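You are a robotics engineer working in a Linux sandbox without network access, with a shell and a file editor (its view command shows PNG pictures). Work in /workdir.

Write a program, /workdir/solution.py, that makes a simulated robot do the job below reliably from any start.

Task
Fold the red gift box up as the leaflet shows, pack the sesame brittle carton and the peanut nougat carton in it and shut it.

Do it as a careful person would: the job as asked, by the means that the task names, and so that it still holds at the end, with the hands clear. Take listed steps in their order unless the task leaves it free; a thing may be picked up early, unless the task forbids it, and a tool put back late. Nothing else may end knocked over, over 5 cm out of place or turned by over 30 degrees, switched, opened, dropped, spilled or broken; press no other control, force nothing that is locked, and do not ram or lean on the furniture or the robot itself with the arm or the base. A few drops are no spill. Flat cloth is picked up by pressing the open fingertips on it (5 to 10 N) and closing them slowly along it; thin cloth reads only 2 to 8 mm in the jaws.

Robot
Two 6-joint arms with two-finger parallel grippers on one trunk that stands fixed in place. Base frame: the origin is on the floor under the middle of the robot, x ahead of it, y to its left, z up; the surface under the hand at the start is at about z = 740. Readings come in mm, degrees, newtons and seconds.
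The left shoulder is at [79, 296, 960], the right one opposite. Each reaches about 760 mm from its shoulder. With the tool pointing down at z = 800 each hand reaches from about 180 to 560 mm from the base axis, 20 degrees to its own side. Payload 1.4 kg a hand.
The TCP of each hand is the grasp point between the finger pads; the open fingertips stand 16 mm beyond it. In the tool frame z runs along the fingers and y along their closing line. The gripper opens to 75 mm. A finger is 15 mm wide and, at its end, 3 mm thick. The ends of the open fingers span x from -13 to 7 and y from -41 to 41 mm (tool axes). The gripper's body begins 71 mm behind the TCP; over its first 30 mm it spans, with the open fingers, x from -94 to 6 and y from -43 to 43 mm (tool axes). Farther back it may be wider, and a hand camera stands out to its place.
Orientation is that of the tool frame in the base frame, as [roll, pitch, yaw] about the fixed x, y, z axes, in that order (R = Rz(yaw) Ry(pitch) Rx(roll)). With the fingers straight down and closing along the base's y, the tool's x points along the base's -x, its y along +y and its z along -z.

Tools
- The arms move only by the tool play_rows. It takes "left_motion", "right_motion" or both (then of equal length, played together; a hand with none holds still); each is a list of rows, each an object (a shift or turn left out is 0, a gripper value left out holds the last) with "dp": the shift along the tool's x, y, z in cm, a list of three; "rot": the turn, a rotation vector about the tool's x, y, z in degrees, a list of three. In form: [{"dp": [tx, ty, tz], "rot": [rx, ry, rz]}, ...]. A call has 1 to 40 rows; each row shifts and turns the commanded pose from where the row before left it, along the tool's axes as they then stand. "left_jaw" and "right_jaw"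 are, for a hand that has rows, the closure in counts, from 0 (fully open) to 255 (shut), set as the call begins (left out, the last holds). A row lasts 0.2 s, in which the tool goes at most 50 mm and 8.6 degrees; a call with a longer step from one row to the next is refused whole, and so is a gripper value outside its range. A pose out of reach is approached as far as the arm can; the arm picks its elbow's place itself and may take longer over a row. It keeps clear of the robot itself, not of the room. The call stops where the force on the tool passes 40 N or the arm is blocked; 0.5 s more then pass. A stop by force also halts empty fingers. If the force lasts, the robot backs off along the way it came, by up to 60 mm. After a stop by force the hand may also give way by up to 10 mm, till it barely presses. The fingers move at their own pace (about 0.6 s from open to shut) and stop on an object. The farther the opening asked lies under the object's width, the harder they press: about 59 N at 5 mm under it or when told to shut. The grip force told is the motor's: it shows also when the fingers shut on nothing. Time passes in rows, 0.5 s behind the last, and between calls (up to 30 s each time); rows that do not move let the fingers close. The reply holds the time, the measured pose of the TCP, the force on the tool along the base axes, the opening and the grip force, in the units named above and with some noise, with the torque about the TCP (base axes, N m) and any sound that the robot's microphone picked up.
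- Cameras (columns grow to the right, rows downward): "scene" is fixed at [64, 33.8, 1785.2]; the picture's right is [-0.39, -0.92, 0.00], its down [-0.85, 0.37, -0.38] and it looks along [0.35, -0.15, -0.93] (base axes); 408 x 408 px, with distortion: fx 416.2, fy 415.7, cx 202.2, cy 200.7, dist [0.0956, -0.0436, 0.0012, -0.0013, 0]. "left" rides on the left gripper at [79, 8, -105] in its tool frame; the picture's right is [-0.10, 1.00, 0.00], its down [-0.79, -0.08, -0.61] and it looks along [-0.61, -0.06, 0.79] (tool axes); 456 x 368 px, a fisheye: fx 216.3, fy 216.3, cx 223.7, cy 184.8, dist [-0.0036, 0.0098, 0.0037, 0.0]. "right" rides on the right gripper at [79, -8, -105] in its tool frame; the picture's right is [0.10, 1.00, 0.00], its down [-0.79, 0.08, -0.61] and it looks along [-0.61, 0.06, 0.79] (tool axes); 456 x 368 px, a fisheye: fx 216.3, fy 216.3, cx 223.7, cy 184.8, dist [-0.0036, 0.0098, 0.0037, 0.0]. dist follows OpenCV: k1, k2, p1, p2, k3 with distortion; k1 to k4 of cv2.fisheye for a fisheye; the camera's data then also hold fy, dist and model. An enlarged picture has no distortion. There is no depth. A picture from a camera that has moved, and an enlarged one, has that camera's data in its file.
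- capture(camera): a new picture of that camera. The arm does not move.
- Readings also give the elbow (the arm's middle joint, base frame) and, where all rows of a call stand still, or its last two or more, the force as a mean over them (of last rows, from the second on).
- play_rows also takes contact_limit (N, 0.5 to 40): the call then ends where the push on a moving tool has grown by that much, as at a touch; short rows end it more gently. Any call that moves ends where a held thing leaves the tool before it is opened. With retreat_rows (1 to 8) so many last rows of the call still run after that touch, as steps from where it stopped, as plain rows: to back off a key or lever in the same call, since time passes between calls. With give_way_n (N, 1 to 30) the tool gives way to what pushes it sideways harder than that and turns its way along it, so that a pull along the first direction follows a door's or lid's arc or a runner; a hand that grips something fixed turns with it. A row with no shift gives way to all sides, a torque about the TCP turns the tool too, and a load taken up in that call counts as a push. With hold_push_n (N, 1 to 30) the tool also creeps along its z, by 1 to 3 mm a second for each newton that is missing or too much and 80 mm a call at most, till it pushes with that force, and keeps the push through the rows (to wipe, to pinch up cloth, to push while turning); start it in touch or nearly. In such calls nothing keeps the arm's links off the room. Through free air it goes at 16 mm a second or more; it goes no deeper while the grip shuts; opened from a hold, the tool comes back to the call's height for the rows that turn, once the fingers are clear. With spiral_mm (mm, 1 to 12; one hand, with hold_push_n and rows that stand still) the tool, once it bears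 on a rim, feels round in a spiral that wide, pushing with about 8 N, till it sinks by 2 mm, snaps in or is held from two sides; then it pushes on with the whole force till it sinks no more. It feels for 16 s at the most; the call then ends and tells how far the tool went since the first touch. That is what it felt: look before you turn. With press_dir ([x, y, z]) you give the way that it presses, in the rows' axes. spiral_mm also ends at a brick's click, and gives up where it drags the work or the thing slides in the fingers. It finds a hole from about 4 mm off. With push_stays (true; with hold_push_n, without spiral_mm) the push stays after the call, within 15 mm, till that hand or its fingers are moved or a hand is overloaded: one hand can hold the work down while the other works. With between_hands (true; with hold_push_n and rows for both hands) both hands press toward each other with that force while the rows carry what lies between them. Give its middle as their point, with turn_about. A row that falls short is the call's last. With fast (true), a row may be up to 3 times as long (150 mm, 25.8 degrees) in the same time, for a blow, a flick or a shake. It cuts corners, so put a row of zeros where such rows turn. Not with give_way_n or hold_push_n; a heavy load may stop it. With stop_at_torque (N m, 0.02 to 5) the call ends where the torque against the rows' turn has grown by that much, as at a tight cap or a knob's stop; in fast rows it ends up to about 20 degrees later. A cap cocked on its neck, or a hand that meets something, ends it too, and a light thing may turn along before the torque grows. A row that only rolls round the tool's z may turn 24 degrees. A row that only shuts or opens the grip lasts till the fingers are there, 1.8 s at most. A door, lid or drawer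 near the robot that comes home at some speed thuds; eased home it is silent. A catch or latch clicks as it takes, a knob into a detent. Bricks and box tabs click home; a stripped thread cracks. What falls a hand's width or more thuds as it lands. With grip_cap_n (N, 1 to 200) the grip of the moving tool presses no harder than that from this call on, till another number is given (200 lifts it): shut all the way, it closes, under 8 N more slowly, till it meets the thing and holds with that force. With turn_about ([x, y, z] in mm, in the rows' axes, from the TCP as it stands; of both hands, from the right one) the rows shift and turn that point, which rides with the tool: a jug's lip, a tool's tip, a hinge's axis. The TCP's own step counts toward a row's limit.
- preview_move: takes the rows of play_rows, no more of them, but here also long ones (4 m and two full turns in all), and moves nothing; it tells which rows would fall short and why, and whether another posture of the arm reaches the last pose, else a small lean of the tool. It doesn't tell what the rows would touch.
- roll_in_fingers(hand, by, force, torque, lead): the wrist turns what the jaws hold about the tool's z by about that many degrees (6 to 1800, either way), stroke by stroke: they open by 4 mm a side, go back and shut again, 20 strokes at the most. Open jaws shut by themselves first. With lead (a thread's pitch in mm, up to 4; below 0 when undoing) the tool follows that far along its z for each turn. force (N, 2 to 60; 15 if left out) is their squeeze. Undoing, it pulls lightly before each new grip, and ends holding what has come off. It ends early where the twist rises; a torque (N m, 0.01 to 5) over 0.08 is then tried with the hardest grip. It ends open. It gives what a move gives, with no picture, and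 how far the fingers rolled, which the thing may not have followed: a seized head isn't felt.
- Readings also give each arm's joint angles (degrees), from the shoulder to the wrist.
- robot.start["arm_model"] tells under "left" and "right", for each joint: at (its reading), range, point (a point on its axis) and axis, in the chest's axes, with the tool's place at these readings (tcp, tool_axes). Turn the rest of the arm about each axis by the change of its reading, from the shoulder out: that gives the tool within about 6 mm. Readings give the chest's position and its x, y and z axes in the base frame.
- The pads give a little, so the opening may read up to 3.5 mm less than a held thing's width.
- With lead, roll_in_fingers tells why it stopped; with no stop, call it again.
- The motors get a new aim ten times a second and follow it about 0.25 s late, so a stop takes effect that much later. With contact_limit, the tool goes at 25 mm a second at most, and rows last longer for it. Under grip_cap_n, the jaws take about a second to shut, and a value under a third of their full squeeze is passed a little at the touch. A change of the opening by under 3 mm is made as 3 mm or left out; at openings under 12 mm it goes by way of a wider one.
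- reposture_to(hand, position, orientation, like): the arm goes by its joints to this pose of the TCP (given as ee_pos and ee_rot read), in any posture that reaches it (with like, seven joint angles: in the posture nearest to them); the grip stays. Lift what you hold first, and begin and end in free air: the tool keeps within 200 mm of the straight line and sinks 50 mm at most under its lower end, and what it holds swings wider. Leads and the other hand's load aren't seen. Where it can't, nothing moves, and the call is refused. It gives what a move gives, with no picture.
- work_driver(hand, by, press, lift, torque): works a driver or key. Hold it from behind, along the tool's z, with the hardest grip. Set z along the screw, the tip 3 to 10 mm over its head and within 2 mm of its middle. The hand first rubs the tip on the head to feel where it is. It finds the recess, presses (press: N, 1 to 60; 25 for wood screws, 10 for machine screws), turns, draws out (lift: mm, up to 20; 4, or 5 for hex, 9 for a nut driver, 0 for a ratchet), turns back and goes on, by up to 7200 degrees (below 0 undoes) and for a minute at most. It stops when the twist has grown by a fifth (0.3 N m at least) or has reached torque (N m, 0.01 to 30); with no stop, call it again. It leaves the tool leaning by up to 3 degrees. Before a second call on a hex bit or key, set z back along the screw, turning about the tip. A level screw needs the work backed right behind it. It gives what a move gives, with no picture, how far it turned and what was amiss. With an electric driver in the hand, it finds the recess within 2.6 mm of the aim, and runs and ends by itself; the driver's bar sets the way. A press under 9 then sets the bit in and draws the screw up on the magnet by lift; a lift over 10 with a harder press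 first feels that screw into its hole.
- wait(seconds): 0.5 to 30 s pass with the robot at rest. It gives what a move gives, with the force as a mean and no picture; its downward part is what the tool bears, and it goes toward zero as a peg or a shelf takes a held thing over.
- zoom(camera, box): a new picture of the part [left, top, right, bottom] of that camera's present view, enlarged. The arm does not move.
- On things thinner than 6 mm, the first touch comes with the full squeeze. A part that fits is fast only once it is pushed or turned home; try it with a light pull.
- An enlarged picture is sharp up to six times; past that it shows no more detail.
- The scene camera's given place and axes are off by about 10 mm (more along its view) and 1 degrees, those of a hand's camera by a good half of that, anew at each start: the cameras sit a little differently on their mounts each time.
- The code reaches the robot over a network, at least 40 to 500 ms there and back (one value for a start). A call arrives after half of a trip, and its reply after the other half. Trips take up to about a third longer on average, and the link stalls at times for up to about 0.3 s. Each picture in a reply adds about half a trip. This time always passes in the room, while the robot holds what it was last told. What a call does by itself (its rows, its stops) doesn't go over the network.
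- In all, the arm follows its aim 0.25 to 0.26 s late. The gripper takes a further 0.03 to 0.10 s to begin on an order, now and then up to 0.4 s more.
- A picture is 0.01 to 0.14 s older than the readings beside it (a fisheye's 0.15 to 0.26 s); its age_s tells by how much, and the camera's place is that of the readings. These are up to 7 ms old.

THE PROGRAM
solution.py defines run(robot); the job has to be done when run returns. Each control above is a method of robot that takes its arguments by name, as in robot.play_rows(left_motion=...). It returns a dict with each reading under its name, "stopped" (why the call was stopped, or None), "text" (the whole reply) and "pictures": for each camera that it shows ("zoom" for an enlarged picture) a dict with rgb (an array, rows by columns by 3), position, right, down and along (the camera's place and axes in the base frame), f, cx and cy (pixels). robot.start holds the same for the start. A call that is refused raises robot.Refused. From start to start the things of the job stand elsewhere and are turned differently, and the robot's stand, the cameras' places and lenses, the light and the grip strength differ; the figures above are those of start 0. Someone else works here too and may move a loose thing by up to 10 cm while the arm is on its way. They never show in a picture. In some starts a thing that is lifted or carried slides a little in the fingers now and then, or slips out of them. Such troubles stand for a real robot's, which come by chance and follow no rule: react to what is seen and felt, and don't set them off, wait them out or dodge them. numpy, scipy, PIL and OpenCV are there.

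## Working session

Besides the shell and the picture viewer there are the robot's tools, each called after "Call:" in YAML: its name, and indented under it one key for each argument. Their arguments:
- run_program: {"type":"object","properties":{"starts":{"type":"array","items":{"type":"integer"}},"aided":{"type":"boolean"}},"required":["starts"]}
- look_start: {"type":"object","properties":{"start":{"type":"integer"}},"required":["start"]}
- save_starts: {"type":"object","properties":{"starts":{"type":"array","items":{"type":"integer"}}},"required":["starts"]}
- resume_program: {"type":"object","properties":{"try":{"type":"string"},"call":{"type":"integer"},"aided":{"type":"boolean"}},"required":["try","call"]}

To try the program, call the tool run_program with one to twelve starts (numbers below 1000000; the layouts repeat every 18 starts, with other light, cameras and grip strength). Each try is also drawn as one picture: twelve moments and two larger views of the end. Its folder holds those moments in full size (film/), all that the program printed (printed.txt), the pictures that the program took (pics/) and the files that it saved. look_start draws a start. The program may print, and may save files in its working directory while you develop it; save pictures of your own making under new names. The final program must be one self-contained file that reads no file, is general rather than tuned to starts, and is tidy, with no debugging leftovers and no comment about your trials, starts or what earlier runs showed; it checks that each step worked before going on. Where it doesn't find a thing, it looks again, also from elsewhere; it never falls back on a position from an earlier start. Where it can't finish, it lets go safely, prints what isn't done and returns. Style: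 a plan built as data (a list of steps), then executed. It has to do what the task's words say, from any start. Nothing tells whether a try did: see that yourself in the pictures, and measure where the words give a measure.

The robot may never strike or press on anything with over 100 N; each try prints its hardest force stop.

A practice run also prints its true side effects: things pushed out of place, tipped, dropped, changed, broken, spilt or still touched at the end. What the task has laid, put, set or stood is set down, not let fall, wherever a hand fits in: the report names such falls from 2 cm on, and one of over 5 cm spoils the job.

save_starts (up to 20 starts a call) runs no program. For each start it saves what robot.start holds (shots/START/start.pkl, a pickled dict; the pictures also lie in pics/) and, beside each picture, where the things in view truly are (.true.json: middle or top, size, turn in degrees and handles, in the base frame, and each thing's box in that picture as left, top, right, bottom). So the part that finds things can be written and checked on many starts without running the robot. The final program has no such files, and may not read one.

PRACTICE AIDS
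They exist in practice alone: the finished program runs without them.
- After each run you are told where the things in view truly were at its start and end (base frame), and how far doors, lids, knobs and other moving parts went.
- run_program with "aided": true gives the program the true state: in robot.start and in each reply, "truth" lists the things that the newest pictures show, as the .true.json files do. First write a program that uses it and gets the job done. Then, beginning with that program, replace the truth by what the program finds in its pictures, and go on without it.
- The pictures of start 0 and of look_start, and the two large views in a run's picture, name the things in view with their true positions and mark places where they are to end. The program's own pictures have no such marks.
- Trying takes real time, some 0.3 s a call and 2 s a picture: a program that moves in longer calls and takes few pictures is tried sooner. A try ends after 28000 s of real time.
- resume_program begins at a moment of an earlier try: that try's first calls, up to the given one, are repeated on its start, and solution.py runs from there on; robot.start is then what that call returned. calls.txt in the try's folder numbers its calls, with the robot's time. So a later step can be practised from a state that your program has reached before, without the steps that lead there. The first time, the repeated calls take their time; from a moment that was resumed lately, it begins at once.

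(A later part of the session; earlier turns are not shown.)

Call:
run_program:
  starts: [5005,3007,3009,1011,1024,2019,3000,3006,3008,3002,3010,3003]
  aided: true

```text
start 5005: the program ran to its end; ended at 1010 s after 533 calls; force stops 0; side effects: none; picture: runs/094_start5005/film.png
truly, at the start (base frame, mm): red gift box middle [292.0, -57.0, 741.0], turned -81.0 degrees; sesame brittle carton middle [280.0, 253.0, 749.0], turned -171.0 degrees; red gift box inside top [296.0, -56.0, 742.0], turned -81.0 degrees; peanut nougat carton middle [453.0, 182.0, 749.0], turned -118.0 degrees; red gift box left inner wall middle [265.0, 110.0, 741.0], turned to 0.0 degrees (shut 90.0, open 0.0); red gift box left wall top middle [270.0, 80.0, 741.0], turned to 0.0 degrees (shut 90.0, open 0.0); red gift box left back ear middle [356.0, 54.0, 741.0], turned to 0.0 degrees (shut 90.0, open 0.0); red gift box left lid wing middle [440.0, 60.0, 741.0], turned to 0.0 degrees (shut 90.0, open 0.0); green round plug middle [392.0, 368.0, 746.0], turned -90.0 degrees; red gift box left outer wall middle [275.0, 49.0, 741.0], turned to -0.0 degrees (shut 90.0, open 0.0); red gift box front wall middle [211.0, -70.0, 741.0], turned to 0.0 degrees (shut 90.0, open 0.0); red gift box right front ear middle [228.0, -168.0, 741.0], turned to -0.0 degrees (shut 90.0, open 0.0); red gift box right outer wall middle [309.0, -163.0, 741.0], turned to -0.0 degrees (shut 90.0, open 0.0); green lead middle [272.0, 390.0, 742.0]; red gift box right wall top middle [314.0, -194.0, 741.0], turned to 0.0 degrees (shut 90.0, open 0.0); green flat plug middle [391.0, 412.0, 745.0], turned -90.0 degrees
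truly, at the end (base frame, mm): red gift box middle [377.0, 4.0, 741.0], turned -93.0 degrees; sesame brittle carton middle [292.0, 288.0, 749.0], turned -150.0 degrees; red gift box inside top [381.0, 4.0, 742.0], turned -93.0 degrees; peanut nougat carton middle [517.0, 224.0, 749.0], turned 150.0 degrees; red gift box left wall top middle [381.0, 80.0, 799.0], turned to 88.3 degrees (shut 90.0, open 0.0); red gift box front wall middle [324.0, 7.0, 770.0], turned to 90.1 degrees (shut 90.0, open 0.0); red gift box left inner wall middle [381.0, 78.0, 771.0], turned to 91.5 degrees (shut 90.0, open 0.0); red gift box left outer wall middle [381.0, 83.0, 770.0], turned to 89.6 degrees (shut 90.0, open 0.0); red gift box right lid wing middle [421.0, -81.0, 855.0], turned to 54.0 degrees (shut 90.0, open 0.0); red gift box tuck flap middle [457.0, 0.0, 927.0], turned to 0.4 degrees (shut 90.0, open 0.0); red gift box left back ear middle [411.0, 79.0, 769.0], turned to 89.5 degrees (shut 90.0, open 0.0); red gift box lid middle [442.0, 1.0, 850.0], turned to -11.0 degrees (shut 90.0, open 0.0); red gift box right wall top middle [374.0, -72.0, 799.0], turned to 89.4 degrees (shut 90.0, open 0.0); red gift box left lid wing middle [446.0, 93.0, 852.0], turned to -0.4 degrees (shut 90.0, open 0.0); red gift box back wall middle [431.0, 2.0, 770.0], turned to 89.5 degrees (shut 90.0, open 0.0); red gift box right front ear middle [344.0, -70.0, 768.0], turned to 89.5 degrees (shut 90.0, open 0.0)
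truly, parts that move: red gift box left inner wall turns from 90 (shut) to 0 (open) degrees: 0 at the start, -0.2 to 111 on the way, 91.5 at the end; red gift box left wall top turns from 90 (shut) to 0 (open) degrees: 0 at the start, -0.6 to 103.9 on the way, 88.3 at the end; red gift box left back ear turns from 90 (shut) to 0 (open) degrees: 0 at the start, -32.6 to 161.3 on the way, 89.5 at the end; red gift box left lid wing turns from 90 (shut) to 0 (open) degrees: 0 at the start, -0.5 to 0.1 on the way, -0.4 at the end; red gift box left outer wall turns from 90 (shut) to 0 (open) degrees: -0 at the start, -1.6 to 90.5 on the way, 89.6 at the end; red gift box front wall turns from 90 (shut) to 0 (open) degrees: 0 at the start, 0 to 145.3 on the way, 90.1 at the end; red gift box right front ear turns from 90 (shut) to 0 (open) degrees: -0 at the start, -8.7 to 160.7 on the way, 89.5 at the end; red gift box right outer wall turns from 90 (shut) to 0 (open) degrees: -0 at the start, -0.8 to 90.5 on the way, 89.6 at the end
FAILED step 14 t=1010 real=1362 again 3 | MODE unknown | the left hand was not set afresh (it found no way there; nothing moved) | inject a move fell short (out of reach) | while letting go: a move fell short (out of reach) | the left hand was not set afresh (it found no way there; nothing moved) | the right hand was not set afresh (it found no way there; nothing moved) | .items()}, **options)
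    ~~~~~~~~~^^^^^^^^^^^^^^^^^^^^^^

start 3007: the program ran to its end; ended at 911 s after 524 calls; force stops 0; side effects: none; picture: runs/094_start3007/film.png
truly, at the start (base frame, mm): red gift box middle [292.0, -57.0, 741.0], turned -81.0 degrees; sesame brittle carton middle [280.0, 253.0, 749.0], turned -171.0 degrees; red gift box inside top [296.0, -56.0, 742.0], turned -81.0 degrees; peanut nougat carton middle [453.0, 182.0, 749.0], turned -118.0 degrees; red gift box left inner wall middle [265.0, 110.0, 741.0], turned to 0.0 degrees (shut 90.0, open 0.0); red gift box front wall middle [211.0, -70.0, 741.0], turned to 0.0 degrees (shut 90.0, open 0.0); red gift box left wall top middle [270.0, 80.0, 741.0], turned to 0.0 degrees (shut 90.0, open 0.0); red gift box back wall middle [373.0, -44.0, 741.0], turned to -0.0 degrees (shut 90.0, open 0.0); green round plug middle [392.0, 368.0, 746.0], turned -90.0 degrees; red gift box right outer wall middle [309.0, -163.0, 741.0], turned to -0.0 degrees (shut 90.0, open 0.0); red gift box left back ear middle [356.0, 54.0, 741.0], turned to 0.0 degrees (shut 90.0, open 0.0); red gift box left outer wall middle [275.0, 49.0, 741.0], turned to -0.0 degrees (shut 90.0, open 0.0); red gift box right front ear middle [228.0, -168.0, 741.0], turned to -0.0 degrees (shut 90.0, open 0.0); red gift box left front ear middle [196.0, 28.0, 741.0], turned to -0.0 degrees (shut 90.0, open 0.0); red gift box right wall top middle [314.0, -194.0, 741.0], turned to 0.0 degrees (shut 90.0, open 0.0); red gift box left lid wing middle [440.0, 60.0, 741.0], turned to 0.0 degrees (shut 90.0, open 0.0)
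truly, at the end (base frame, mm): red gift box middle [379.0, 0.0, 741.0], turned -93.0 degrees; sesame brittle carton middle [304.0, 295.0, 749.0], turned 179.0 degrees; red gift box inside top [383.0, -1.0, 742.0], turned -93.0 degrees; peanut nougat carton middle [513.0, 224.0, 749.0], turned 149.0 degrees; red gift box left wall top middle [382.0, 76.0, 799.0], turned to 87.9 degrees (shut 90.0, open 0.0); red gift box front wall middle [325.0, 2.0, 770.0], turned to 90.0 degrees (shut 90.0, open 0.0); red gift box left inner wall middle [382.0, 73.0, 771.0], turned to 91.9 degrees (shut 90.0, open 0.0); red gift box left outer wall middle [382.0, 78.0, 770.0], turned to 89.6 degrees (shut 90.0, open 0.0); red gift box right lid wing middle [424.0, -85.0, 855.0], turned to 52.9 degrees (shut 90.0, open 0.0); red gift box tuck flap middle [461.0, -4.0, 926.0], turned to 0.3 degrees (shut 90.0, open 0.0); red gift box lid middle [444.0, -3.0, 850.0], turned to -12.8 degrees (shut 90.0, open 0.0); red gift box right wall top middle [375.0, -77.0, 799.0], turned to 88.8 degrees (shut 90.0, open 0.0); red gift box left lid wing middle [448.0, 88.0, 851.0], turned to -0.3 degrees (shut 90.0, open 0.0); red gift box back wall middle [432.0, -3.0, 770.0], turned to 90.0 degrees (shut 90.0, open 0.0); red gift box right inner wall middle [375.0, -74.0, 771.0], turned to 91.4 degrees (shut 90.0, open 0.0); red gift box right front ear middle [345.0, -75.0, 768.0], turned to 89.5 degrees (shut 90.0, open 0.0)
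truly, parts that move: red gift box left inner wall turns from 90 (shut) to 0 (open) degrees: 0 at the start, -0.2 to 106.8 on the way, 91.9 at the end; red gift box front wall turns from 90 (shut) to 0 (open) degrees: 0 at the start, 0 to 144.9 on the way, 90 at the end; red gift box left wall top turns from 90 (shut) to 0 (open) degrees: 0 at the start, -0.4 to 103.2 on the way, 87.9 at the end; red gift box back wall turns from 90 (shut) to 0 (open) degrees: -0 at the start, -0.2 to 93.6 on the way, 90 at the end; red gift box right outer wall turns from 90 (shut) to 0 (open) degrees: -0 at the start, -0.5 to 90.5 on the way, 89.6 at the end; red gift box left back ear turns from 90 (shut) to 0 (open) degrees: 0 at the start, -34.7 to 159.9 on the way, 89.5 at the end; red gift box left outer wall turns from 90 (shut) to 0 (open) degrees: -0 at the start, -3.3 to 90.5 on the way, 89.6 at the end; red gift box right front ear turns from 90 (shut) to 0 (open) degrees: -0 at the start, -8 to 159.8 on the way, 89.5 at the end
FAILED step 14 t=911 real=1274 MODE unknown | the left hand was not set afresh (it found no way there; nothing moved) | inject a move fell short (out of reach) | the right hand was not set afresh (it found no way there; nothing moved) | while letting go: a move fell short (out of reach) | the left hand was not set afresh (it found no way there; nothing moved) | the right hand was not set afresh (it found no way there; nothing m

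start 3009: the program ran to its end; ended at 1101 s after 608 calls; force stops 0; side effects: none; picture: runs/094_start3009/film.png
truly, at the start (base frame, mm): red gift box middle [336.0, -95.0, 741.0], turned -116.0 degrees; sesame brittle carton middle [476.0, 72.0, 750.0], turned -6.0 degrees; red gift box inside top [339.0, -97.0, 742.0], turned -116.0 degrees; peanut nougat carton middle [455.0, 179.0, 749.0], turned 102.0 degrees; red gift box right outer wall middle [289.0, -192.0, 741.0], turned to -0.0 degrees (shut 90.0, open 0.0); red gift box front wall middle [262.0, -59.0, 741.0], turned to -0.0 degrees (shut 90.0, open 0.0); red gift box right front ear middle [219.0, -149.0, 741.0], turned to -0.0 degrees (shut 90.0, open 0.0); red gift box back wall middle [410.0, -131.0, 741.0], turned to 0.0 degrees (shut 90.0, open 0.0); red gift box right wall top middle [275.0, -220.0, 741.0], turned to -0.0 degrees (shut 90.0, open 0.0); red gift box right back ear middle [365.0, -220.0, 741.0], turned to 0.0 degrees (shut 90.0, open 0.0); red gift box left inner wall middle [410.0, 57.0, 741.0], turned to -0.0 degrees (shut 90.0, open 0.0); red gift box right inner wall middle [261.0, -248.0, 741.0], turned to -0.0 degrees (shut 90.0, open 0.0); red gift box left wall top middle [396.0, 30.0, 741.0], turned to -0.0 degrees (shut 90.0, open 0.0); red gift box left front ear middle [306.0, 30.0, 741.0], turned to -0.0 degrees (shut 90.0, open 0.0); red gift box left outer wall middle [383.0, 1.0, 741.0], turned to 0.0 degrees (shut 90.0, open 0.0); red gift box left back ear middle [452.0, -41.0, 741.0], turned to 0.0 degrees (shut 90.0, open 0.0)
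truly, at the end (base frame, mm): red gift box middle [359.0, 5.0, 741.0], turned -91.0 degrees; red gift box right wall top middle [357.0, -71.0, 799.0], turned to 87.5 degrees (shut 90.0, open 0.0); red gift box left wall top middle [360.0, 81.0, 799.0], turned to 88.7 degrees (shut 90.0, open 0.0); red gift box right outer wall middle [357.0, -73.0, 770.0], turned to 89.5 degrees (shut 90.0, open 0.0); red gift box right inner wall middle [357.0, -68.0, 771.0], turned to 91.8 degrees (shut 90.0, open 0.0); red gift box left front ear middle [330.0, 82.0, 769.0], turned to 89.5 degrees (shut 90.0, open 0.0); red gift box left outer wall middle [360.0, 84.0, 770.0], turned to 89.5 degrees (shut 90.0, open 0.0); red gift box left inner wall middle [360.0, 78.0, 771.0], turned to 90.5 degrees (shut 90.0, open 0.0); red gift box left back ear middle [390.0, 81.0, 768.0], turned to 89.5 degrees (shut 90.0, open 0.0); red gift box lid middle [359.0, 5.0, 797.0], turned to 90.4 degrees (shut 90.0, open 0.0); red gift box front wall middle [305.0, 6.0, 770.0], turned to 89.1 degrees (shut 90.0, open 0.0); green round plug middle [392.0, 368.0, 746.0], turned -90.0 degrees; green lead middle [272.0, 390.0, 742.0]; green flat plug middle [391.0, 412.0, 745.0], turned -90.0 degrees; purple round plug middle [392.0, 478.0, 746.0], turned -90.0 degrees; purple lead middle [272.0, 500.0, 742.0]
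truly, parts that move: red gift box right outer wall turns from 90 (shut) to 0 (open) degrees: -0 at the start, -0.9 to 90.5 on the way, 89.5 at the end; red gift box front wall turns from 90 (shut) to 0 (open) degrees: -0 at the start, -0 to 144.6 on the way, 89.1 at the end; red gift box right front ear turns from 90 (shut) to 0 (open) degrees: -0 at the start, -7.3 to 160.3 on the way, 89.5 at the end; red gift box back wall turns from 90 (shut) to 0 (open) degrees: 0 at the start, -0.3 to 93.6 on the way, 91.3 at the end; red gift box right wall top turns from 90 (shut) to 0 (open) degrees: -0 at the start, -0.3 to 103.8 on the way, 87.5 at the end; red gift box right back ear turns from 90 (shut) to 0 (open) degrees: 0 at the start, -27.8 to 162.3 on the way, 89.5 at the end; red gift box left inner wall turns from 90 (shut) to 0 (open) degrees: -0 at the start, -0.2 to 109.5 on the way, 90.5 at the end; red gift box right inner wall turns from 90 (shut) to 0 (open) degrees: -0 at the start, -0 to 103.7 on the way, 91.8 at the end
OK step 20 t=1101 real=1513 MODE middle

start 1011: the program ran to its end; ended at 1161 s after 630 calls; force stops 0; side effects: none; picture: runs/094_start1011/film.png
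truly, at the start (base frame, mm): red gift box middle [336.0, -95.0, 741.0], turned -116.0 degrees; sesame brittle carton middle [476.0, 72.0, 750.0], turned -6.0 degrees; red gift box inside top [339.0, -97.0, 742.0], turned -116.0 degrees; peanut nougat carton middle [455.0, 179.0, 749.0], turned 102.0 degrees; red gift box right outer wall middle [289.0, -192.0, 741.0], turned to -0.0 degrees (shut 90.0, open 0.0); red gift box front wall middle [262.0, -59.0, 741.0], turned to -0.0 degrees (shut 90.0, open 0.0); red gift box right front ear middle [219.0, -149.0, 741.0], turned to -0.0 degrees (shut 90.0, open 0.0); red gift box back wall middle [410.0, -132.0, 741.0], turned to 0.0 degrees (shut 90.0, open 0.0); red gift box right wall top middle [275.0, -220.0, 741.0], turned to -0.0 degrees (shut 90.0, open 0.0); red gift box right back ear middle [365.0, -220.0, 741.0], turned to 0.0 degrees (shut 90.0, open 0.0); red gift box right inner wall middle [261.0, -248.0, 741.0], turned to -0.0 degrees (shut 90.0, open 0.0); red gift box left outer wall middle [383.0, 1.0, 741.0], turned to 0.0 degrees (shut 90.0, open 0.0); red gift box left front ear middle [306.0, 29.0, 741.0], turned to -0.0 degrees (shut 90.0, open 0.0); red gift box left back ear middle [452.0, -41.0, 741.0], turned to 0.0 degrees (shut 90.0, open 0.0); purple lead middle [272.0, 500.0, 742.0]; red gift box left wall top middle [396.0, 29.0, 741.0], turned to -0.0 degrees (shut 90.0, open 0.0)
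truly, at the end (base frame, mm): red gift box middle [371.0, -5.0, 741.0], turned -88.0 degrees; red gift box inside top [375.0, -5.0, 742.0], turned -88.0 degrees; red gift box right wall top middle [373.0, -82.0, 799.0], turned to 87.7 degrees (shut 90.0, open 0.0); red gift box left wall top middle [369.0, 71.0, 799.0], turned to 88.2 degrees (shut 90.0, open 0.0); red gift box left front ear middle [338.0, 70.0, 769.0], turned to 89.5 degrees (shut 90.0, open 0.0); red gift box right lid wing middle [372.0, -76.0, 775.0], turned to 89.0 degrees (shut 90.0, open 0.0); red gift box right outer wall middle [373.0, -84.0, 770.0], turned to 89.5 degrees (shut 90.0, open 0.0); red gift box right inner wall middle [373.0, -79.0, 771.0], turned to 91.6 degrees (shut 90.0, open 0.0); red gift box left outer wall middle [369.0, 73.0, 770.0], turned to 89.5 degrees (shut 90.0, open 0.0); red gift box left inner wall middle [369.0, 68.0, 771.0], turned to 91.1 degrees (shut 90.0, open 0.0); red gift box left back ear middle [398.0, 72.0, 768.0], turned to 89.5 degrees (shut 90.0, open 0.0); red gift box lid middle [371.0, -5.0, 797.0], turned to 90.9 degrees (shut 90.0, open 0.0); red gift box front wall middle [317.0, -7.0, 770.0], turned to 89.1 degrees (shut 90.0, open 0.0); green lead middle [272.0, 390.0, 742.0]; purple lead middle [272.0, 500.0, 742.0]; gift box leaflet middle [681.0, 1.0, 873.0], turned -81.0 degrees
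truly, parts that move: red gift box right outer wall turns from 90 (shut) to 0 (open) degrees: -0 at the start, -1.5 to 90.5 on the way, 89.5 at the end; red gift box front wall turns from 90 (shut) to 0 (open) degrees: -0 at the start, -0 to 144.4 on the way, 89.1 at the end; red gift box right front ear turns from 90 (shut) to 0 (open) degrees: -0 at the start, -7 to 161.5 on the way, 89.5 at the end; red gift box back wall turns from 90 (shut) to 0 (open) degrees: 0 at the start, -0.3 to 95.1 on the way, 91.2 at the end; red gift box right wall top turns from 90 (shut) to 0 (open) degrees: -0 at the start, -0.3 to 103.7 on the way, 87.7 at the end; red gift box right back ear turns from 90 (shut) to 0 (open) degrees: 0 at the start, -27.7 to 160.8 on the way, 89.5 at the end; red gift box right inner wall turns from 90 (shut) to 0 (open) degrees: -0 at the start, -0 to 106.9 on the way, 91.6 at the end; red gift box left outer wall turns from 90 (shut) to 0 (open) degrees: 0 at the start, -1.3 to 90.5 on the way, 89.5 at the end
OK step 20 t=1161 real=1554 MODE middle

start 1024: the program ran to its end; ended at 1269 s after 641 calls; force stops 0; side effects: none; picture: runs/094_start1024/film.png
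truly, at the start (base frame, mm): red gift box middle [307.0, -94.0, 741.0], turned -55.0 degrees; sesame brittle carton middle [457.0, 134.0, 750.0], turned -90.0 degrees; red gift box inside top [311.0, -92.0, 742.0], turned -55.0 degrees; peanut nougat carton middle [363.0, 185.0, 749.0], turned -85.0 degrees; red gift box right outer wall middle [369.0, -182.0, 741.0], turned to -0.0 degrees (shut 90.0, open 0.0); red gift box right wall top middle [387.0, -208.0, 741.0], turned to -0.0 degrees (shut 90.0, open 0.0); red gift box right back ear middle [430.0, -130.0, 741.0], turned to -0.0 degrees (shut 90.0, open 0.0); red gift box right inner wall middle [404.0, -233.0, 741.0], turned to -0.0 degrees (shut 90.0, open 0.0); red gift box right front ear middle [298.0, -222.0, 741.0], turned to -0.0 degrees (shut 90.0, open 0.0); red gift box left lid wing middle [391.0, 75.0, 741.0], turned to 0.0 degrees (shut 90.0, open 0.0); red gift box back wall middle [375.0, -47.0, 741.0], turned to -0.0 degrees (shut 90.0, open 0.0); red gift box front wall middle [240.0, -141.0, 741.0], turned to -0.0 degrees (shut 90.0, open 0.0); red gift box left back ear middle [317.0, 34.0, 741.0], turned to 0.0 degrees (shut 90.0, open 0.0); red gift box right lid wing middle [495.0, -75.0, 741.0], turned to 0.0 degrees (shut 90.0, open 0.0); red gift box lid middle [442.0, -1.0, 741.0], turned to -0.0 degrees (shut 90.0, open 0.0); red gift box tuck flap middle [506.0, 44.0, 741.0], turned to -0.0 degrees (shut 90.0, open 0.0)
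truly, at the end (base frame, mm): red gift box middle [366.0, -8.0, 741.0], turned -89.0 degrees; red gift box right wall top middle [367.0, -85.0, 799.0], turned to 88.4 degrees (shut 90.0, open 0.0); red gift box left wall top middle [365.0, 68.0, 799.0], turned to 87.7 degrees (shut 90.0, open 0.0); red gift box right outer wall middle [367.0, -87.0, 770.0], turned to 89.5 degrees (shut 90.0, open 0.0); red gift box left outer wall middle [365.0, 70.0, 770.0], turned to 89.5 degrees (shut 90.0, open 0.0); red gift box right inner wall middle [367.0, -82.0, 771.0], turned to 90.9 degrees (shut 90.0, open 0.0); red gift box left inner wall middle [365.0, 65.0, 771.0], turned to 91.6 degrees (shut 90.0, open 0.0); red gift box right back ear middle [396.0, -84.0, 768.0], turned to 89.5 degrees (shut 90.0, open 0.0); red gift box lid middle [366.0, -8.0, 797.0], turned to 90.9 degrees (shut 90.0, open 0.0); red gift box front wall middle [312.0, -9.0, 770.0], turned to 89.1 degrees (shut 90.0, open 0.0); red gift box back wall middle [419.0, -8.0, 770.0], turned to 91.3 degrees (shut 90.0, open 0.0); green lead middle [272.0, 390.0, 742.0]; green flat plug middle [391.0, 412.0, 745.0], turned -90.0 degrees; gift box leaflet middle [669.0, -27.0, 873.0], turned -80.0 degrees; purple lead middle [272.0, 500.0, 742.0]; wheel housing middle [365.0, -590.0, 783.0], turned -96.0 degrees
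truly, parts that move: red gift box right outer wall turns from 90 (shut) to 0 (open) degrees: -0 at the start, -0.8 to 90.5 on the way, 89.5 at the end; red gift box right wall top turns from 90 (shut) to 0 (open) degrees: -0 at the start, -0.3 to 103.5 on the way, 88.4 at the end; red gift box right back ear turns from 90 (shut) to 0 (open) degrees: -0 at the start, -34.3 to 162.5 on the way, 89.5 at the end; red gift box right inner wall turns from 90 (shut) to 0 (open) degrees: -0 at the start, -0 to 109.4 on the way, 90.9 at the end; red gift box right front ear turns from 90 (shut) to 0 (open) degrees: -0 at the start, -9 to 160.5 on the way, 89.5 at the end; red gift box left lid wing turns from 90 (shut) to 0 (open) degrees: 0 at the start, -2.1 to 107.1 on the way, 89 at the end; red gift box back wall turns from 90 (shut) to 0 (open) degrees: -0 at the start, -0.4 to 107.1 on the way, 91.3 at the end; red gift box front wall turns from 90 (shut) to 0 (open) degrees: -0 at the start, -0.1 to 145.5 on the way, 89.1 at the end
OK step 20 t=1269 real=1592 MODE middle

start 2019: the program ran to its end; ended at 1425 s after 635 calls; force stops 0; side effects: none; picture: runs/094_start2019/film.png
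truly, at the start (base frame, mm): red gift box middle [336.0, -95.0, 741.0], turned -116.0 degrees; sesame brittle carton middle [476.0, 72.0, 750.0], turned -6.0 degrees; red gift box inside top [339.0, -97.0, 742.0], turned -116.0 degrees; peanut nougat carton middle [455.0, 179.0, 749.0], turned 102.0 degrees; purple flat plug middle [391.0, 522.0, 745.0], turned -90.0 degrees; purple round plug middle [392.0, 478.0, 746.0], turned -90.0 degrees; purple lead middle [272.0, 500.0, 742.0]; red gift box right outer wall middle [289.0, -192.0, 741.0], turned to -0.0 degrees (shut 90.0, open 0.0); red gift box front wall middle [262.0, -59.0, 741.0], turned to -0.0 degrees (shut 90.0, open 0.0); red gift box right front ear middle [219.0, -149.0, 741.0], turned to -0.0 degrees (shut 90.0, open 0.0); red gift box back wall middle [410.0, -131.0, 741.0], turned to 0.0 degrees (shut 90.0, open 0.0); red gift box right wall top middle [275.0, -220.0, 741.0], turned to -0.0 degrees (shut 90.0, open 0.0); green flat plug middle [391.0, 412.0, 745.0], turned -90.0 degrees; red gift box right back ear middle [365.0, -220.0, 741.0], turned to 0.0 degrees (shut 90.0, open 0.0); red gift box right inner wall middle [261.0, -248.0, 741.0], turned to -0.0 degrees (shut 90.0, open 0.0); green lead middle [272.0, 390.0, 742.0]
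truly, at the end (base frame, mm): red gift box middle [350.0, 2.0, 741.0], turned -91.0 degrees; red gift box inside top [354.0, 1.0, 742.0], turned -91.0 degrees; red gift box right wall top middle [349.0, -75.0, 799.0], turned to 87.5 degrees (shut 90.0, open 0.0); red gift box left wall top middle [351.0, 78.0, 799.0], turned to 87.9 degrees (shut 90.0, open 0.0); red gift box right outer wall middle [349.0, -77.0, 770.0], turned to 89.5 degrees (shut 90.0, open 0.0); red gift box left front ear middle [321.0, 78.0, 769.0], turned to 89.5 degrees (shut 90.0, open 0.0); red gift box left outer wall middle [351.0, 80.0, 770.0], turned to 89.5 degrees (shut 90.0, open 0.0); red gift box left inner wall middle [351.0, 75.0, 771.0], turned to 91.4 degrees (shut 90.0, open 0.0); red gift box left back ear middle [381.0, 77.0, 768.0], turned to 89.5 degrees (shut 90.0, open 0.0); red gift box lid middle [350.0, 2.0, 798.0], turned to 89.7 degrees (shut 90.0, open 0.0); red gift box front wall middle [296.0, 2.0, 770.0], turned to 89.1 degrees (shut 90.0, open 0.0); green round plug middle [392.0, 368.0, 746.0], turned -90.0 degrees; green lead middle [272.0, 390.0, 742.0]; green flat plug middle [391.0, 412.0, 745.0], turned -90.0 degrees; purple lead middle [272.0, 500.0, 742.0]; gift box leaflet middle [681.0, 2.0, 873.0], turned -81.0 degrees
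truly, parts that move: red gift box right outer wall turns from 90 (shut) to 0 (open) degrees: -0 at the start, -0.7 to 90.5 on the way, 89.5 at the end; red gift box front wall turns from 90 (shut) to 0 (open) degrees: -0 at the start, -0 to 145.3 on the way, 89.1 at the end; red gift box right front ear turns from 90 (shut) to 0 (open) degrees: -0 at the start, -8.7 to 159.7 on the way, 89.5 at the end; red gift box back wall turns from 90 (shut) to 0 (open) degrees: 0 at the start, -0.2 to 100.7 on the way, 91.3 at the end; red gift box right wall top turns from 90 (shut) to 0 (open) degrees: -0 at the start, -0.3 to 103.3 on the way, 87.5 at the end; red gift box right back ear turns from 90 (shut) to 0 (open) degrees: 0 at the start, -27.6 to 161.1 on the way, 89.5 at the end; red gift box right inner wall turns from 90 (shut) to 0 (open) degrees: -0 at the start, -0 to 111.7 on the way, 91.7 at the end; red gift box right lid wing turns from 90 (shut) to 0 (open) degrees: 0 at the start, 0 to 107.7 on the way, 88.9 at the end
OK step 20 t=1424 real=1759 MODE unknown | the left hand was not set afresh (it found no way there; nothing moved) | inject a move fell short (out of reach) | fold the wings: Setback('the right fingers missed the card') | again 17

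start 3000: the program ran to its end; ended at 1093 s after 574 calls; force stops 0; side effects: none; picture: runs/094_start3000/film.png
truly, at the start (base frame, mm): red gift box middle [405.0, -19.0, 741.0], turned -76.0 degrees; sesame brittle carton middle [329.0, 228.0, 749.0], turned -170.0 degrees; red gift box inside top [409.0, -18.0, 742.0], turned -76.0 degrees; peanut nougat carton middle [376.0, 350.0, 749.0], turned -132.0 degrees; price ticket middle [386.0, -440.0, 768.0], turned -90.0 degrees; ticket rest middle [385.0, -440.0, 749.0], turned -90.0 degrees; catch cup middle [335.0, -548.0, 757.0], turned -82.0 degrees; wheel housing middle [465.0, -540.0, 783.0], turned -96.0 degrees; red gift box left inner wall middle [364.0, 146.0, 741.0], turned to 0.0 degrees (shut 90.0, open 0.0); red gift box left wall top middle [372.0, 116.0, 741.0], turned to 0.0 degrees (shut 90.0, open 0.0); red gift box left outer wall middle [379.0, 85.0, 741.0], turned to -0.0 degrees (shut 90.0, open 0.0); green lead middle [372.0, 440.0, 742.0]; red gift box left front ear middle [303.0, 58.0, 741.0], turned to -0.0 degrees (shut 90.0, open 0.0); red gift box right inner wall middle [446.0, -184.0, 741.0], turned to 0.0 degrees (shut 90.0, open 0.0); red gift box left back ear middle [460.0, 97.0, 741.0], turned to 0.0 degrees (shut 90.0, open 0.0); red gift box right front ear middle [351.0, -135.0, 741.0], turned to -0.0 degrees (shut 90.0, open 0.0)
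truly, at the end (base frame, mm): red gift box middle [357.0, 1.0, 741.0], turned -90.0 degrees; red gift box right wall top middle [357.0, -75.0, 799.0], turned to 88.4 degrees (shut 90.0, open 0.0); red gift box left wall top middle [358.0, 78.0, 799.0], turned to 87.5 degrees (shut 90.0, open 0.0); red gift box right outer wall middle [357.0, -77.0, 770.0], turned to 89.5 degrees (shut 90.0, open 0.0); red gift box left lid wing middle [357.0, 72.0, 775.0], turned to 89.0 degrees (shut 90.0, open 0.0); red gift box left outer wall middle [358.0, 80.0, 770.0], turned to 89.5 degrees (shut 90.0, open 0.0); red gift box right inner wall middle [357.0, -72.0, 771.0], turned to 90.9 degrees (shut 90.0, open 0.0); red gift box left inner wall middle [358.0, 75.0, 771.0], turned to 91.8 degrees (shut 90.0, open 0.0); red gift box left back ear middle [387.0, 77.0, 768.0], turned to 89.5 degrees (shut 90.0, open 0.0); red gift box lid middle [357.0, 1.0, 797.0], turned to 90.9 degrees (shut 90.0, open 0.0); red gift box front wall middle [303.0, 2.0, 770.0], turned to 89.1 degrees (shut 90.0, open 0.0); red gift box back wall middle [410.0, 1.0, 770.0], turned to 91.3 degrees (shut 90.0, open 0.0); price ticket middle [386.0, -440.0, 768.0], turned -90.0 degrees; green lead middle [372.0, 440.0, 742.0]; ticket rest middle [385.0, -440.0, 749.0], turned -90.0 degrees; green round plug middle [492.0, 418.0, 746.0], turned -90.0 degrees
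truly, parts that move: red gift box left inner wall turns from 90 (shut) to 0 (open) degrees: 0 at the start, -0.3 to 111.1 on the way, 91.8 at the end; red gift box left wall top turns from 90 (shut) to 0 (open) degrees: 0 at the start, -0.4 to 100.5 on the way, 87.5 at the end; red gift box left outer wall turns from 90 (shut) to 0 (open) degrees: -0 at the start, -1.9 to 90.5 on the way, 89.5 at the end; red gift box left front ear turns from 90 (shut) to 0 (open) degrees: -0 at the start, -7.9 to 162.4 on the way, 89.5 at the end; red gift box right inner wall turns from 90 (shut) to 0 (open) degrees: 0 at the start, -0.1 to 105 on the way, 90.9 at the end; red gift box left back ear turns from 90 (shut) to 0 (open) degrees: 0 at the start, -52.2 to 159.2 on the way, 89.5 at the end; red gift box right front ear turns from 90 (shut) to 0 (open) degrees: -0 at the start, -7.9 to 160.7 on the way, 89.5 at the end; red gift box right wall top turns from 90 (shut) to 0 (open) degrees: 0 at the start, -0.3 to 103.3 on the way, 88.4 at the end
OK step 20 t=1093 real=1438 MODE known | the left hand was not set afresh (it found no way there; nothing moved) | inject a move fell short (out of reach) | while letting go: a move fell short (out of reach)

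start 3006: the program ran to its end; ended at 1241 s after 624 calls; force stops 0; side effects: none; picture: runs/094_start3006/film.png
truly, at the start (base frame, mm): red gift box middle [400.0, -45.0, 741.0], turned -127.0 degrees; sesame brittle carton middle [547.0, 163.0, 749.0], turned -32.0 degrees; red gift box inside top [404.0, -48.0, 742.0], turned -127.0 degrees; peanut nougat carton middle [327.0, 317.0, 749.0], turned -29.0 degrees; red gift box left front ear middle [395.0, 83.0, 741.0], turned to -0.0 degrees (shut 90.0, open 0.0); price ticket middle [386.0, -440.0, 768.0], turned -90.0 degrees; ticket rest middle [385.0, -440.0, 749.0], turned -90.0 degrees; catch cup middle [335.0, -549.0, 757.0], turned -82.0 degrees; red gift box left inner wall middle [502.0, 90.0, 741.0], turned to 0.0 degrees (shut 90.0, open 0.0); red gift box left wall top middle [483.0, 66.0, 741.0], turned to 0.0 degrees (shut 90.0, open 0.0); red gift box front wall middle [335.0, 4.0, 741.0], turned to 0.0 degrees (shut 90.0, open 0.0); red gift box left outer wall middle [465.0, 41.0, 741.0], turned to -0.0 degrees (shut 90.0, open 0.0); wheel housing middle [465.0, -540.0, 783.0], turned -96.0 degrees; green lead middle [372.0, 440.0, 742.0]; green round plug middle [492.0, 418.0, 746.0], turned -90.0 degrees; red gift box left back ear middle [525.0, -14.0, 741.0], turned to 0.0 degrees (shut 90.0, open 0.0)
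truly, at the end (base frame, mm): red gift box middle [338.0, -6.0, 741.0], turned -89.0 degrees; red gift box right wall top middle [340.0, -82.0, 799.0], turned to 89.0 degrees (shut 90.0, open 0.0); red gift box left wall top middle [336.0, 71.0, 799.0], turned to 87.8 degrees (shut 90.0, open 0.0); red gift box right lid wing middle [339.0, -76.0, 775.0], turned to 89.0 degrees (shut 90.0, open 0.0); red gift box right outer wall middle [340.0, -84.0, 770.0], turned to 89.5 degrees (shut 90.0, open 0.0); red gift box left outer wall middle [336.0, 73.0, 770.0], turned to 89.5 degrees (shut 90.0, open 0.0); red gift box right inner wall middle [340.0, -79.0, 771.0], turned to 90.3 degrees (shut 90.0, open 0.0); red gift box left inner wall middle [336.0, 68.0, 771.0], turned to 91.5 degrees (shut 90.0, open 0.0); red gift box right back ear middle [369.0, -81.0, 768.0], turned to 89.5 degrees (shut 90.0, open 0.0); red gift box lid middle [338.0, -6.0, 797.0], turned to 90.9 degrees (shut 90.0, open 0.0); red gift box front wall middle [284.0, -7.0, 770.0], turned to 89.1 degrees (shut 90.0, open 0.0); red gift box back wall middle [391.0, -4.0, 770.0], turned to 91.3 degrees (shut 90.0, open 0.0); ticket rest middle [385.0, -440.0, 749.0], turned -90.0 degrees; green lead middle [372.0, 440.0, 742.0]; green round plug middle [492.0, 418.0, 746.0], turned -90.0 degrees; green flat plug middle [491.0, 462.0, 745.0], turned -90.0 degrees
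truly, parts that move: red gift box left front ear turns from 90 (shut) to 0 (open) degrees: -0 at the start, -6.8 to 161.1 on the way, 89.5 at the end; red gift box left inner wall turns from 90 (shut) to 0 (open) degrees: 0 at the start, -0.3 to 110.5 on the way, 91.5 at the end; red gift box left wall top turns from 90 (shut) to 0 (open) degrees: 0 at the start, -0.6 to 103 on the way, 87.8 at the end; red gift box front wall turns from 90 (shut) to 0 (open) degrees: 0 at the start, 0 to 144.3 on the way, 89.1 at the end; red gift box left outer wall turns from 90 (shut) to 0 (open) degrees: -0 at the start, -1.7 to 90.5 on the way, 89.5 at the end; red gift box left back ear turns from 90 (shut) to 0 (open) degrees: 0 at the start, -56 to 160.3 on the way, 89.5 at the end; red gift box right inner wall turns from 90 (shut) to 0 (open) degrees: 0 at the start, 0 to 110.5 on the way, 90.3 at the end; red gift box right wall top turns from 90 (shut) to 0 (open) degrees: 0 at the start, -0.3 to 103.3 on the way, 89 at the end
OK step 20 t=1240 real=1672 roll the left inner wall in: Setback('the tabs did not click') | again 13 | MODE unknown | the left hand was not set afresh (it found no way there; nothing moved) | inject a move fell short (out of reach)

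start 3008: the program ran to its end; ended at 1191 s after 557 calls; force stops 0; side effects: none; picture: runs/094_start3008/film.png
truly, at the start (base frame, mm): red gift box middle [433.0, -195.0, 741.0], turned -114.0 degrees; sesame brittle carton middle [371.0, 37.0, 749.0], turned -6.0 degrees; red gift box inside top [436.0, -197.0, 742.0], turned -114.0 degrees; peanut nougat carton middle [554.0, 164.0, 749.0], turned 149.0 degrees; red gift box right front ear middle [319.0, -253.0, 741.0], turned to -0.0 degrees (shut 90.0, open 0.0); red gift box right outer wall middle [389.0, -294.0, 741.0], turned to -0.0 degrees (shut 90.0, open 0.0); red gift box front wall middle [358.0, -162.0, 741.0], turned to 0.0 degrees (shut 90.0, open 0.0); red gift box right wall top middle [376.0, -322.0, 741.0], turned to 0.0 degrees (shut 90.0, open 0.0); red gift box right inner wall middle [364.0, -351.0, 741.0], turned to 0.0 degrees (shut 90.0, open 0.0); red gift box right back ear middle [466.0, -319.0, 741.0], turned to 0.0 degrees (shut 90.0, open 0.0); purple lead middle [422.0, 400.0, 742.0]; red gift box back wall middle [508.0, -229.0, 741.0], turned to -0.0 degrees (shut 90.0, open 0.0); red gift box left front ear middle [399.0, -72.0, 741.0], turned to -0.0 degrees (shut 90.0, open 0.0); red gift box left outer wall middle [476.0, -97.0, 741.0], turned to -0.0 degrees (shut 90.0, open 0.0); green lead middle [422.0, 290.0, 742.0]; red gift box left back ear middle [547.0, -137.0, 741.0], turned to 0.0 degrees (shut 90.0, open 0.0)
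truly, at the end (base frame, mm): sesame brittle carton middle [346.0, -2.0, 751.0], turned 92.0 degrees; red gift box right wall top middle [344.0, -78.0, 799.0], turned to 87.8 degrees (shut 90.0, open 0.0); red gift box left wall top middle [341.0, 74.0, 799.0], turned to 87.3 degrees (shut 90.0, open 0.0); red gift box left front ear middle [311.0, 73.0, 769.0], turned to 89.5 degrees (shut 90.0, open 0.0); red gift box right outer wall middle [344.0, -81.0, 770.0], turned to 89.5 degrees (shut 90.0, open 0.0); red gift box right inner wall middle [344.0, -76.0, 771.0], turned to 91.5 degrees (shut 90.0, open 0.0); red gift box left outer wall middle [341.0, 76.0, 770.0], turned to 89.5 degrees (shut 90.0, open 0.0); red gift box left inner wall middle [341.0, 71.0, 771.0], turned to 92.0 degrees (shut 90.0, open 0.0); red gift box lid middle [343.0, -2.0, 797.0], turned to 90.9 degrees (shut 90.0, open 0.0); red gift box front wall middle [289.0, -3.0, 770.0], turned to 89.1 degrees (shut 90.0, open 0.0); green lead middle [422.0, 290.0, 742.0]; green round plug middle [542.0, 268.0, 746.0], turned -90.0 degrees; purple lead middle [422.0, 400.0, 742.0]; green flat plug middle [541.0, 312.0, 745.0], turned -90.0 degrees; purple round plug middle [542.0, 378.0, 746.0], turned -90.0 degrees; purple flat plug middle [541.0, 422.0, 745.0], turned -90.0 degrees
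truly, parts that move: red gift box right front ear turns from 90 (shut) to 0 (open) degrees: -0 at the start, -7.5 to 159.5 on the way, 89.5 at the end; red gift box right outer wall turns from 90 (shut) to 0 (open) degrees: -0 at the start, -3 to 90.5 on the way, 89.5 at the end; red gift box front wall turns from 90 (shut) to 0 (open) degrees: 0 at the start, 0 to 144.7 on the way, 89.1 at the end; red gift box right wall top turns from 90 (shut) to 0 (open) degrees: 0 at the start, -0.4 to 103.4 on the way, 87.8 at the end; red gift box right inner wall turns from 90 (shut) to 0 (open) degrees: 0 at the start, 0 to 102.2 on the way, 91.5 at the end; red gift box right back ear turns from 90 (shut) to 0 (open) degrees: 0 at the start, -57.5 to 167.3 on the way, 89.5 at the end; red gift box back wall turns from 90 (shut) to 0 (open) degrees: -0 at the start, -0.3 to 92.1 on the way, 91.3 at the end; red gift box left front ear turns from 90 (shut) to 0 (open) degrees: -0 at the start, -7.5 to 159.6 on the way, 89.5 at the end
OK step 20 t=1189 real=1478 MODE middle

start 3002: the program ran to its end; ended at 1032 s after 554 calls; force stops 0; side effects: none; picture: runs/094_start3002/film.png
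truly, at the start (base frame, mm): red gift box middle [423.0, 9.0, 741.0], turned -83.0 degrees; sesame brittle carton middle [407.0, 273.0, 749.0], turned 161.0 degrees; red gift box inside top [427.0, 10.0, 742.0], turned -83.0 degrees; peanut nougat carton middle [515.0, 232.0, 749.0], turned -90.0 degrees; red gift box right front ear middle [355.0, -99.0, 741.0], turned to -0.0 degrees (shut 90.0, open 0.0); red gift box left inner wall middle [403.0, 177.0, 741.0], turned to 0.0 degrees (shut 90.0, open 0.0); red gift box front wall middle [342.0, -1.0, 741.0], turned to 0.0 degrees (shut 90.0, open 0.0); red gift box left wall top middle [406.0, 147.0, 741.0], turned to 0.0 degrees (shut 90.0, open 0.0); red gift box left front ear middle [331.0, 98.0, 741.0], turned to -0.0 degrees (shut 90.0, open 0.0); red gift box left outer wall middle [410.0, 116.0, 741.0], turned to -0.0 degrees (shut 90.0, open 0.0); red gift box right outer wall middle [436.0, -98.0, 741.0], turned to -0.0 degrees (shut 90.0, open 0.0); red gift box right wall top middle [440.0, -129.0, 741.0], turned to 0.0 degrees (shut 90.0, open 0.0); red gift box left back ear middle [491.0, 117.0, 741.0], turned to 0.0 degrees (shut 90.0, open 0.0); red gift box right inner wall middle [444.0, -159.0, 741.0], turned to 0.0 degrees (shut 90.0, open 0.0); green lead middle [422.0, 440.0, 742.0]; red gift box right back ear middle [516.0, -80.0, 741.0], turned to 0.0 degrees (shut 90.0, open 0.0)
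truly, at the end (base frame, mm): red gift box middle [342.0, -6.0, 741.0], turned -92.0 degrees; red gift box right wall top middle [340.0, -82.0, 799.0], turned to 87.4 degrees (shut 90.0, open 0.0); red gift box left wall top middle [344.0, 70.0, 799.0], turned to 87.6 degrees (shut 90.0, open 0.0); red gift box right lid wing middle [339.0, -77.0, 776.0], turned to 88.9 degrees (shut 90.0, open 0.0); red gift box right outer wall middle [340.0, -85.0, 770.0], turned to 89.5 degrees (shut 90.0, open 0.0); red gift box right inner wall middle [340.0, -80.0, 771.0], turned to 91.9 degrees (shut 90.0, open 0.0); red gift box left outer wall middle [344.0, 72.0, 770.0], turned to 89.5 degrees (shut 90.0, open 0.0); red gift box left inner wall middle [344.0, 67.0, 771.0], turned to 91.7 degrees (shut 90.0, open 0.0); red gift box right back ear middle [369.0, -83.0, 768.0], turned to 89.5 degrees (shut 90.0, open 0.0); red gift box lid middle [342.0, -6.0, 798.0], turned to 89.8 degrees (shut 90.0, open 0.0); red gift box front wall middle [288.0, -5.0, 770.0], turned to 89.1 degrees (shut 90.0, open 0.0); red gift box back wall middle [395.0, -8.0, 770.0], turned to 91.3 degrees (shut 90.0, open 0.0); ticket rest middle [435.0, -440.0, 749.0], turned -90.0 degrees; green lead middle [422.0, 440.0, 742.0]; green round plug middle [542.0, 418.0, 746.0], turned -90.0 degrees; catch cup middle [385.0, -548.0, 757.0], turned -82.0 degrees
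truly, parts that move: red gift box right front ear turns from 90 (shut) to 0 (open) degrees: -0 at the start, -7.6 to 161.5 on the way, 89.5 at the end; red gift box left inner wall turns from 90 (shut) to 0 (open) degrees: 0 at the start, -0.3 to 103.6 on the way, 91.7 at the end; red gift box front wall turns from 90 (shut) to 0 (open) degrees: 0 at the start, 0 to 144.8 on the way, 89.1 at the end; red gift box left wall top turns from 90 (shut) to 0 (open) degrees: 0 at the start, -0.5 to 100.4 on the way, 87.6 at the end; red gift box left front ear turns from 90 (shut) to 0 (open) degrees: -0 at the start, -7.6 to 160.4 on the way, 89.5 at the end; red gift box left outer wall turns from 90 (shut) to 0 (open) degrees: -0 at the start, -4.3 to 90.5 on the way, 89.5 at the end; red gift box right outer wall turns from 90 (shut) to 0 (open) degrees: -0 at the start, -2.5 to 90.5 on the way, 89.5 at the end; red gift box right wall top turns from 90 (shut) to 0 (open) degrees: 0 at the start, -0.3 to 102.5 on the way, 87.4 at the end
OK step 20 t=1032 real=1436 MODE unknown

start 3010: the program ran to its end; ended at 1128 s after 603 calls; force stops 0; side effects: none; picture: runs/094_start3010/film.png
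truly, at the start (base frame, mm): red gift box middle [332.0, -115.0, 741.0], turned -51.0 degrees; sesame brittle carton middle [278.0, 189.0, 749.0], turned 70.0 degrees; red gift box inside top [335.0, -113.0, 742.0], turned -51.0 degrees; peanut nougat carton middle [383.0, 208.0, 749.0], turned 114.0 degrees; red gift box left lid wing middle [403.0, 60.0, 741.0], turned to 0.0 degrees (shut 90.0, open 0.0); red gift box front wall middle [269.0, -167.0, 741.0], turned to 0.0 degrees (shut 90.0, open 0.0); green round plug middle [392.0, 318.0, 746.0], turned -90.0 degrees; red gift box right front ear middle [332.0, -243.0, 741.0], turned to -0.0 degrees (shut 90.0, open 0.0); red gift box left front ear middle [207.0, -89.0, 741.0], turned to -0.0 degrees (shut 90.0, open 0.0); red gift box left back ear middle [333.0, 13.0, 741.0], turned to 0.0 degrees (shut 90.0, open 0.0); red gift box right outer wall middle [400.0, -199.0, 741.0], turned to -0.0 degrees (shut 90.0, open 0.0); red gift box left outer wall middle [265.0, -32.0, 741.0], turned to -0.0 degrees (shut 90.0, open 0.0); red gift box back wall middle [396.0, -63.0, 741.0], turned to -0.0 degrees (shut 90.0, open 0.0); green lead middle [272.0, 340.0, 742.0]; green flat plug middle [391.0, 362.0, 745.0], turned -90.0 degrees; red gift box right wall top middle [420.0, -223.0, 741.0], turned to 0.0 degrees (shut 90.0, open 0.0)
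truly, at the end (base frame, mm): red gift box middle [347.0, -9.0, 741.0], turned -87.0 degrees; red gift box right wall top middle [351.0, -85.0, 799.0], turned to 88.0 degrees (shut 90.0, open 0.0); red gift box left wall top middle [343.0, 68.0, 799.0], turned to 88.5 degrees (shut 90.0, open 0.0); red gift box right outer wall middle [351.0, -87.0, 770.0], turned to 89.5 degrees (shut 90.0, open 0.0); red gift box left outer wall middle [343.0, 70.0, 770.0], turned to 89.5 degrees (shut 90.0, open 0.0); red gift box left lid wing middle [343.0, 62.0, 775.0], turned to 89.0 degrees (shut 90.0, open 0.0); red gift box right inner wall middle [350.0, -82.0, 771.0], turned to 91.3 degrees (shut 90.0, open 0.0); red gift box left inner wall middle [344.0, 65.0, 771.0], turned to 90.8 degrees (shut 90.0, open 0.0); red gift box left back ear middle [373.0, 69.0, 768.0], turned to 89.5 degrees (shut 90.0, open 0.0); red gift box lid middle [347.0, -9.0, 797.0], turned to 90.9 degrees (shut 90.0, open 0.0); red gift box front wall middle [293.0, -11.0, 770.0], turned to 89.1 degrees (shut 90.0, open 0.0); red gift box back wall middle [400.0, -6.0, 770.0], turned to 91.3 degrees (shut 90.0, open 0.0); green lead middle [272.0, 340.0, 742.0]; purple round plug middle [392.0, 428.0, 746.0], turned -90.0 degrees; purple lead middle [272.0, 450.0, 742.0]; purple flat plug middle [391.0, 472.0, 745.0], turned -90.0 degrees
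truly, parts that move: red gift box left lid wing turns from 90 (shut) to 0 (open) degrees: 0 at the start, -1.8 to 105.3 on the way, 89 at the end; red gift box front wall turns from 90 (shut) to 0 (open) degrees: 0 at the start, 0 to 145.2 on the way, 89.1 at the end; red gift box right front ear turns from 90 (shut) to 0 (open) degrees: -0 at the start, -8.5 to 161.7 on the way, 89.5 at the end; red gift box left front ear turns from 90 (shut) to 0 (open) degrees: -0 at the start, -8.5 to 160.4 on the way, 89.5 at the end; red gift box left back ear turns from 90 (shut) to 0 (open) degrees: 0 at the start, -38.3 to 159.9 on the way, 89.5 at the end; red gift box right outer wall turns from 90 (shut) to 0 (open) degrees: -0 at the start, -1.4 to 90.5 on the way, 89.5 at the end; red gift box left outer wall turns from 90 (shut) to 0 (open) degrees: -0 at the start, -1.6 to 90.5 on the way, 89.5 at the end; red gift box back wall turns from 90 (shut) to 0 (open) degrees: -0 at the start, -0.2 to 92.6 on the way, 91.3 at the end
OK step 20 t=1128 real=1477 MODE known

start 3003: the program ran to its end; ended at 993 s after 485 calls; force stops 2, the hardest at 40 N; side effects: none; picture: runs/094_start3003/film.png
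truly, at the start (base frame, mm): red gift box middle [343.0, -192.0, 741.0], turned -88.0 degrees; sesame brittle carton middle [295.0, 74.0, 749.0], turned -57.0 degrees; red gift box inside top [347.0, -192.0, 742.0], turned -88.0 degrees; peanut nougat carton middle [427.0, 17.0, 749.0], turned 129.0 degrees; red gift box right outer wall middle [347.0, -300.0, 741.0], turned to -0.0 degrees (shut 90.0, open 0.0); red gift box right front ear middle [266.0, -295.0, 741.0], turned to -0.0 degrees (shut 90.0, open 0.0); red gift box right wall top middle [348.0, -331.0, 741.0], turned to 0.0 degrees (shut 90.0, open 0.0); red gift box right inner wall middle [350.0, -362.0, 741.0], turned to 0.0 degrees (shut 90.0, open 0.0); purple flat plug middle [441.0, 372.0, 745.0], turned -90.0 degrees; purple lead middle [322.0, 350.0, 742.0]; red gift box front wall middle [261.0, -195.0, 741.0], turned to 0.0 degrees (shut 90.0, open 0.0); red gift box right back ear middle [428.0, -288.0, 741.0], turned to 0.0 degrees (shut 90.0, open 0.0); purple round plug middle [442.0, 328.0, 746.0], turned -90.0 degrees; red gift box back wall middle [426.0, -189.0, 741.0], turned to -0.0 degrees (shut 90.0, open 0.0); green flat plug middle [441.0, 262.0, 745.0], turned -90.0 degrees; red gift box right lid wing middle [512.0, -277.0, 741.0], turned to 0.0 degrees (shut 90.0, open 0.0)
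truly, at the end (base frame, mm): red gift box middle [359.0, -2.0, 741.0], turned -93.0 degrees; sesame brittle carton middle [269.0, -447.0, 749.0], turned 150.0 degrees; red gift box inside top [363.0, -2.0, 742.0], turned -93.0 degrees; peanut nougat carton middle [416.0, -461.0, 749.0], turned -1.0 degrees; red gift box left wall top middle [363.0, 75.0, 799.0], turned to 88.1 degrees (shut 90.0, open 0.0); red gift box front wall middle [306.0, 1.0, 770.0], turned to 90.0 degrees (shut 90.0, open 0.0); red gift box left inner wall middle [362.0, 72.0, 771.0], turned to 91.6 degrees (shut 90.0, open 0.0); red gift box left outer wall middle [363.0, 77.0, 770.0], turned to 89.6 degrees (shut 90.0, open 0.0); red gift box right lid wing middle [409.0, -86.0, 856.0], turned to 54.8 degrees (shut 90.0, open 0.0); red gift box left back ear middle [393.0, 73.0, 768.0], turned to 89.5 degrees (shut 90.0, open 0.0); red gift box lid middle [429.0, -5.0, 849.0], turned to -18.9 degrees (shut 90.0, open 0.0); red gift box right wall top middle [356.0, -78.0, 799.0], turned to 87.8 degrees (shut 90.0, open 0.0); red gift box tuck flap middle [454.0, -6.0, 923.0], turned to 0.4 degrees (shut 90.0, open 0.0); red gift box back wall middle [413.0, -4.0, 770.0], turned to 90.2 degrees (shut 90.0, open 0.0); red gift box left lid wing middle [434.0, 87.0, 850.0], turned to 0.0 degrees (shut 90.0, open 0.0); red gift box right front ear middle [326.0, -76.0, 768.0], turned to 89.5 degrees (shut 90.0, open 0.0)
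truly, parts that move: red gift box right outer wall turns from 90 (shut) to 0 (open) degrees: -0 at the start, -1.6 to 90.5 on the way, 89.6 at the end; red gift box right front ear turns from 90 (shut) to 0 (open) degrees: -0 at the start, -8.1 to 159.8 on the way, 89.5 at the end; red gift box right wall top turns from 90 (shut) to 0 (open) degrees: 0 at the start, -0.7 to 103.3 on the way, 87.8 at the end; red gift box right inner wall turns from 90 (shut) to 0 (open) degrees: 0 at the start, 0 to 110.7 on the way, 92.3 at the end; red gift box front wall turns from 90 (shut) to 0 (open) degrees: 0 at the start, 0 to 145 on the way, 90 at the end; red gift box right back ear turns from 90 (shut) to 0 (open) degrees: 0 at the start, -50.9 to 165.5 on the way, 89.5 at the end; red gift box back wall turns from 90 (shut) to 0 (open) degrees: -0 at the start, -0.7 to 92 on the way, 90.2 at the end; red gift box right lid wing turns from 90 (shut) to 0 (open) degrees: 0 at the start, 0 to 103.5 on the way, 54.8 at the end
FAILED step 14 t=993 real=1296 fold the left back ear in: Setback('a move fell short (stopped in row 21 (left hand): the force on the tool pa | again 9 | fold the left back ear in: Setback('a move fell short (stopped in row 21 (left hand): the force on the tool pa | again 9 | MODE known | the left hand was not set afresh (it found no way there; nothing moved) | inject a move fell short (out of reach) | the right hand was not se
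```

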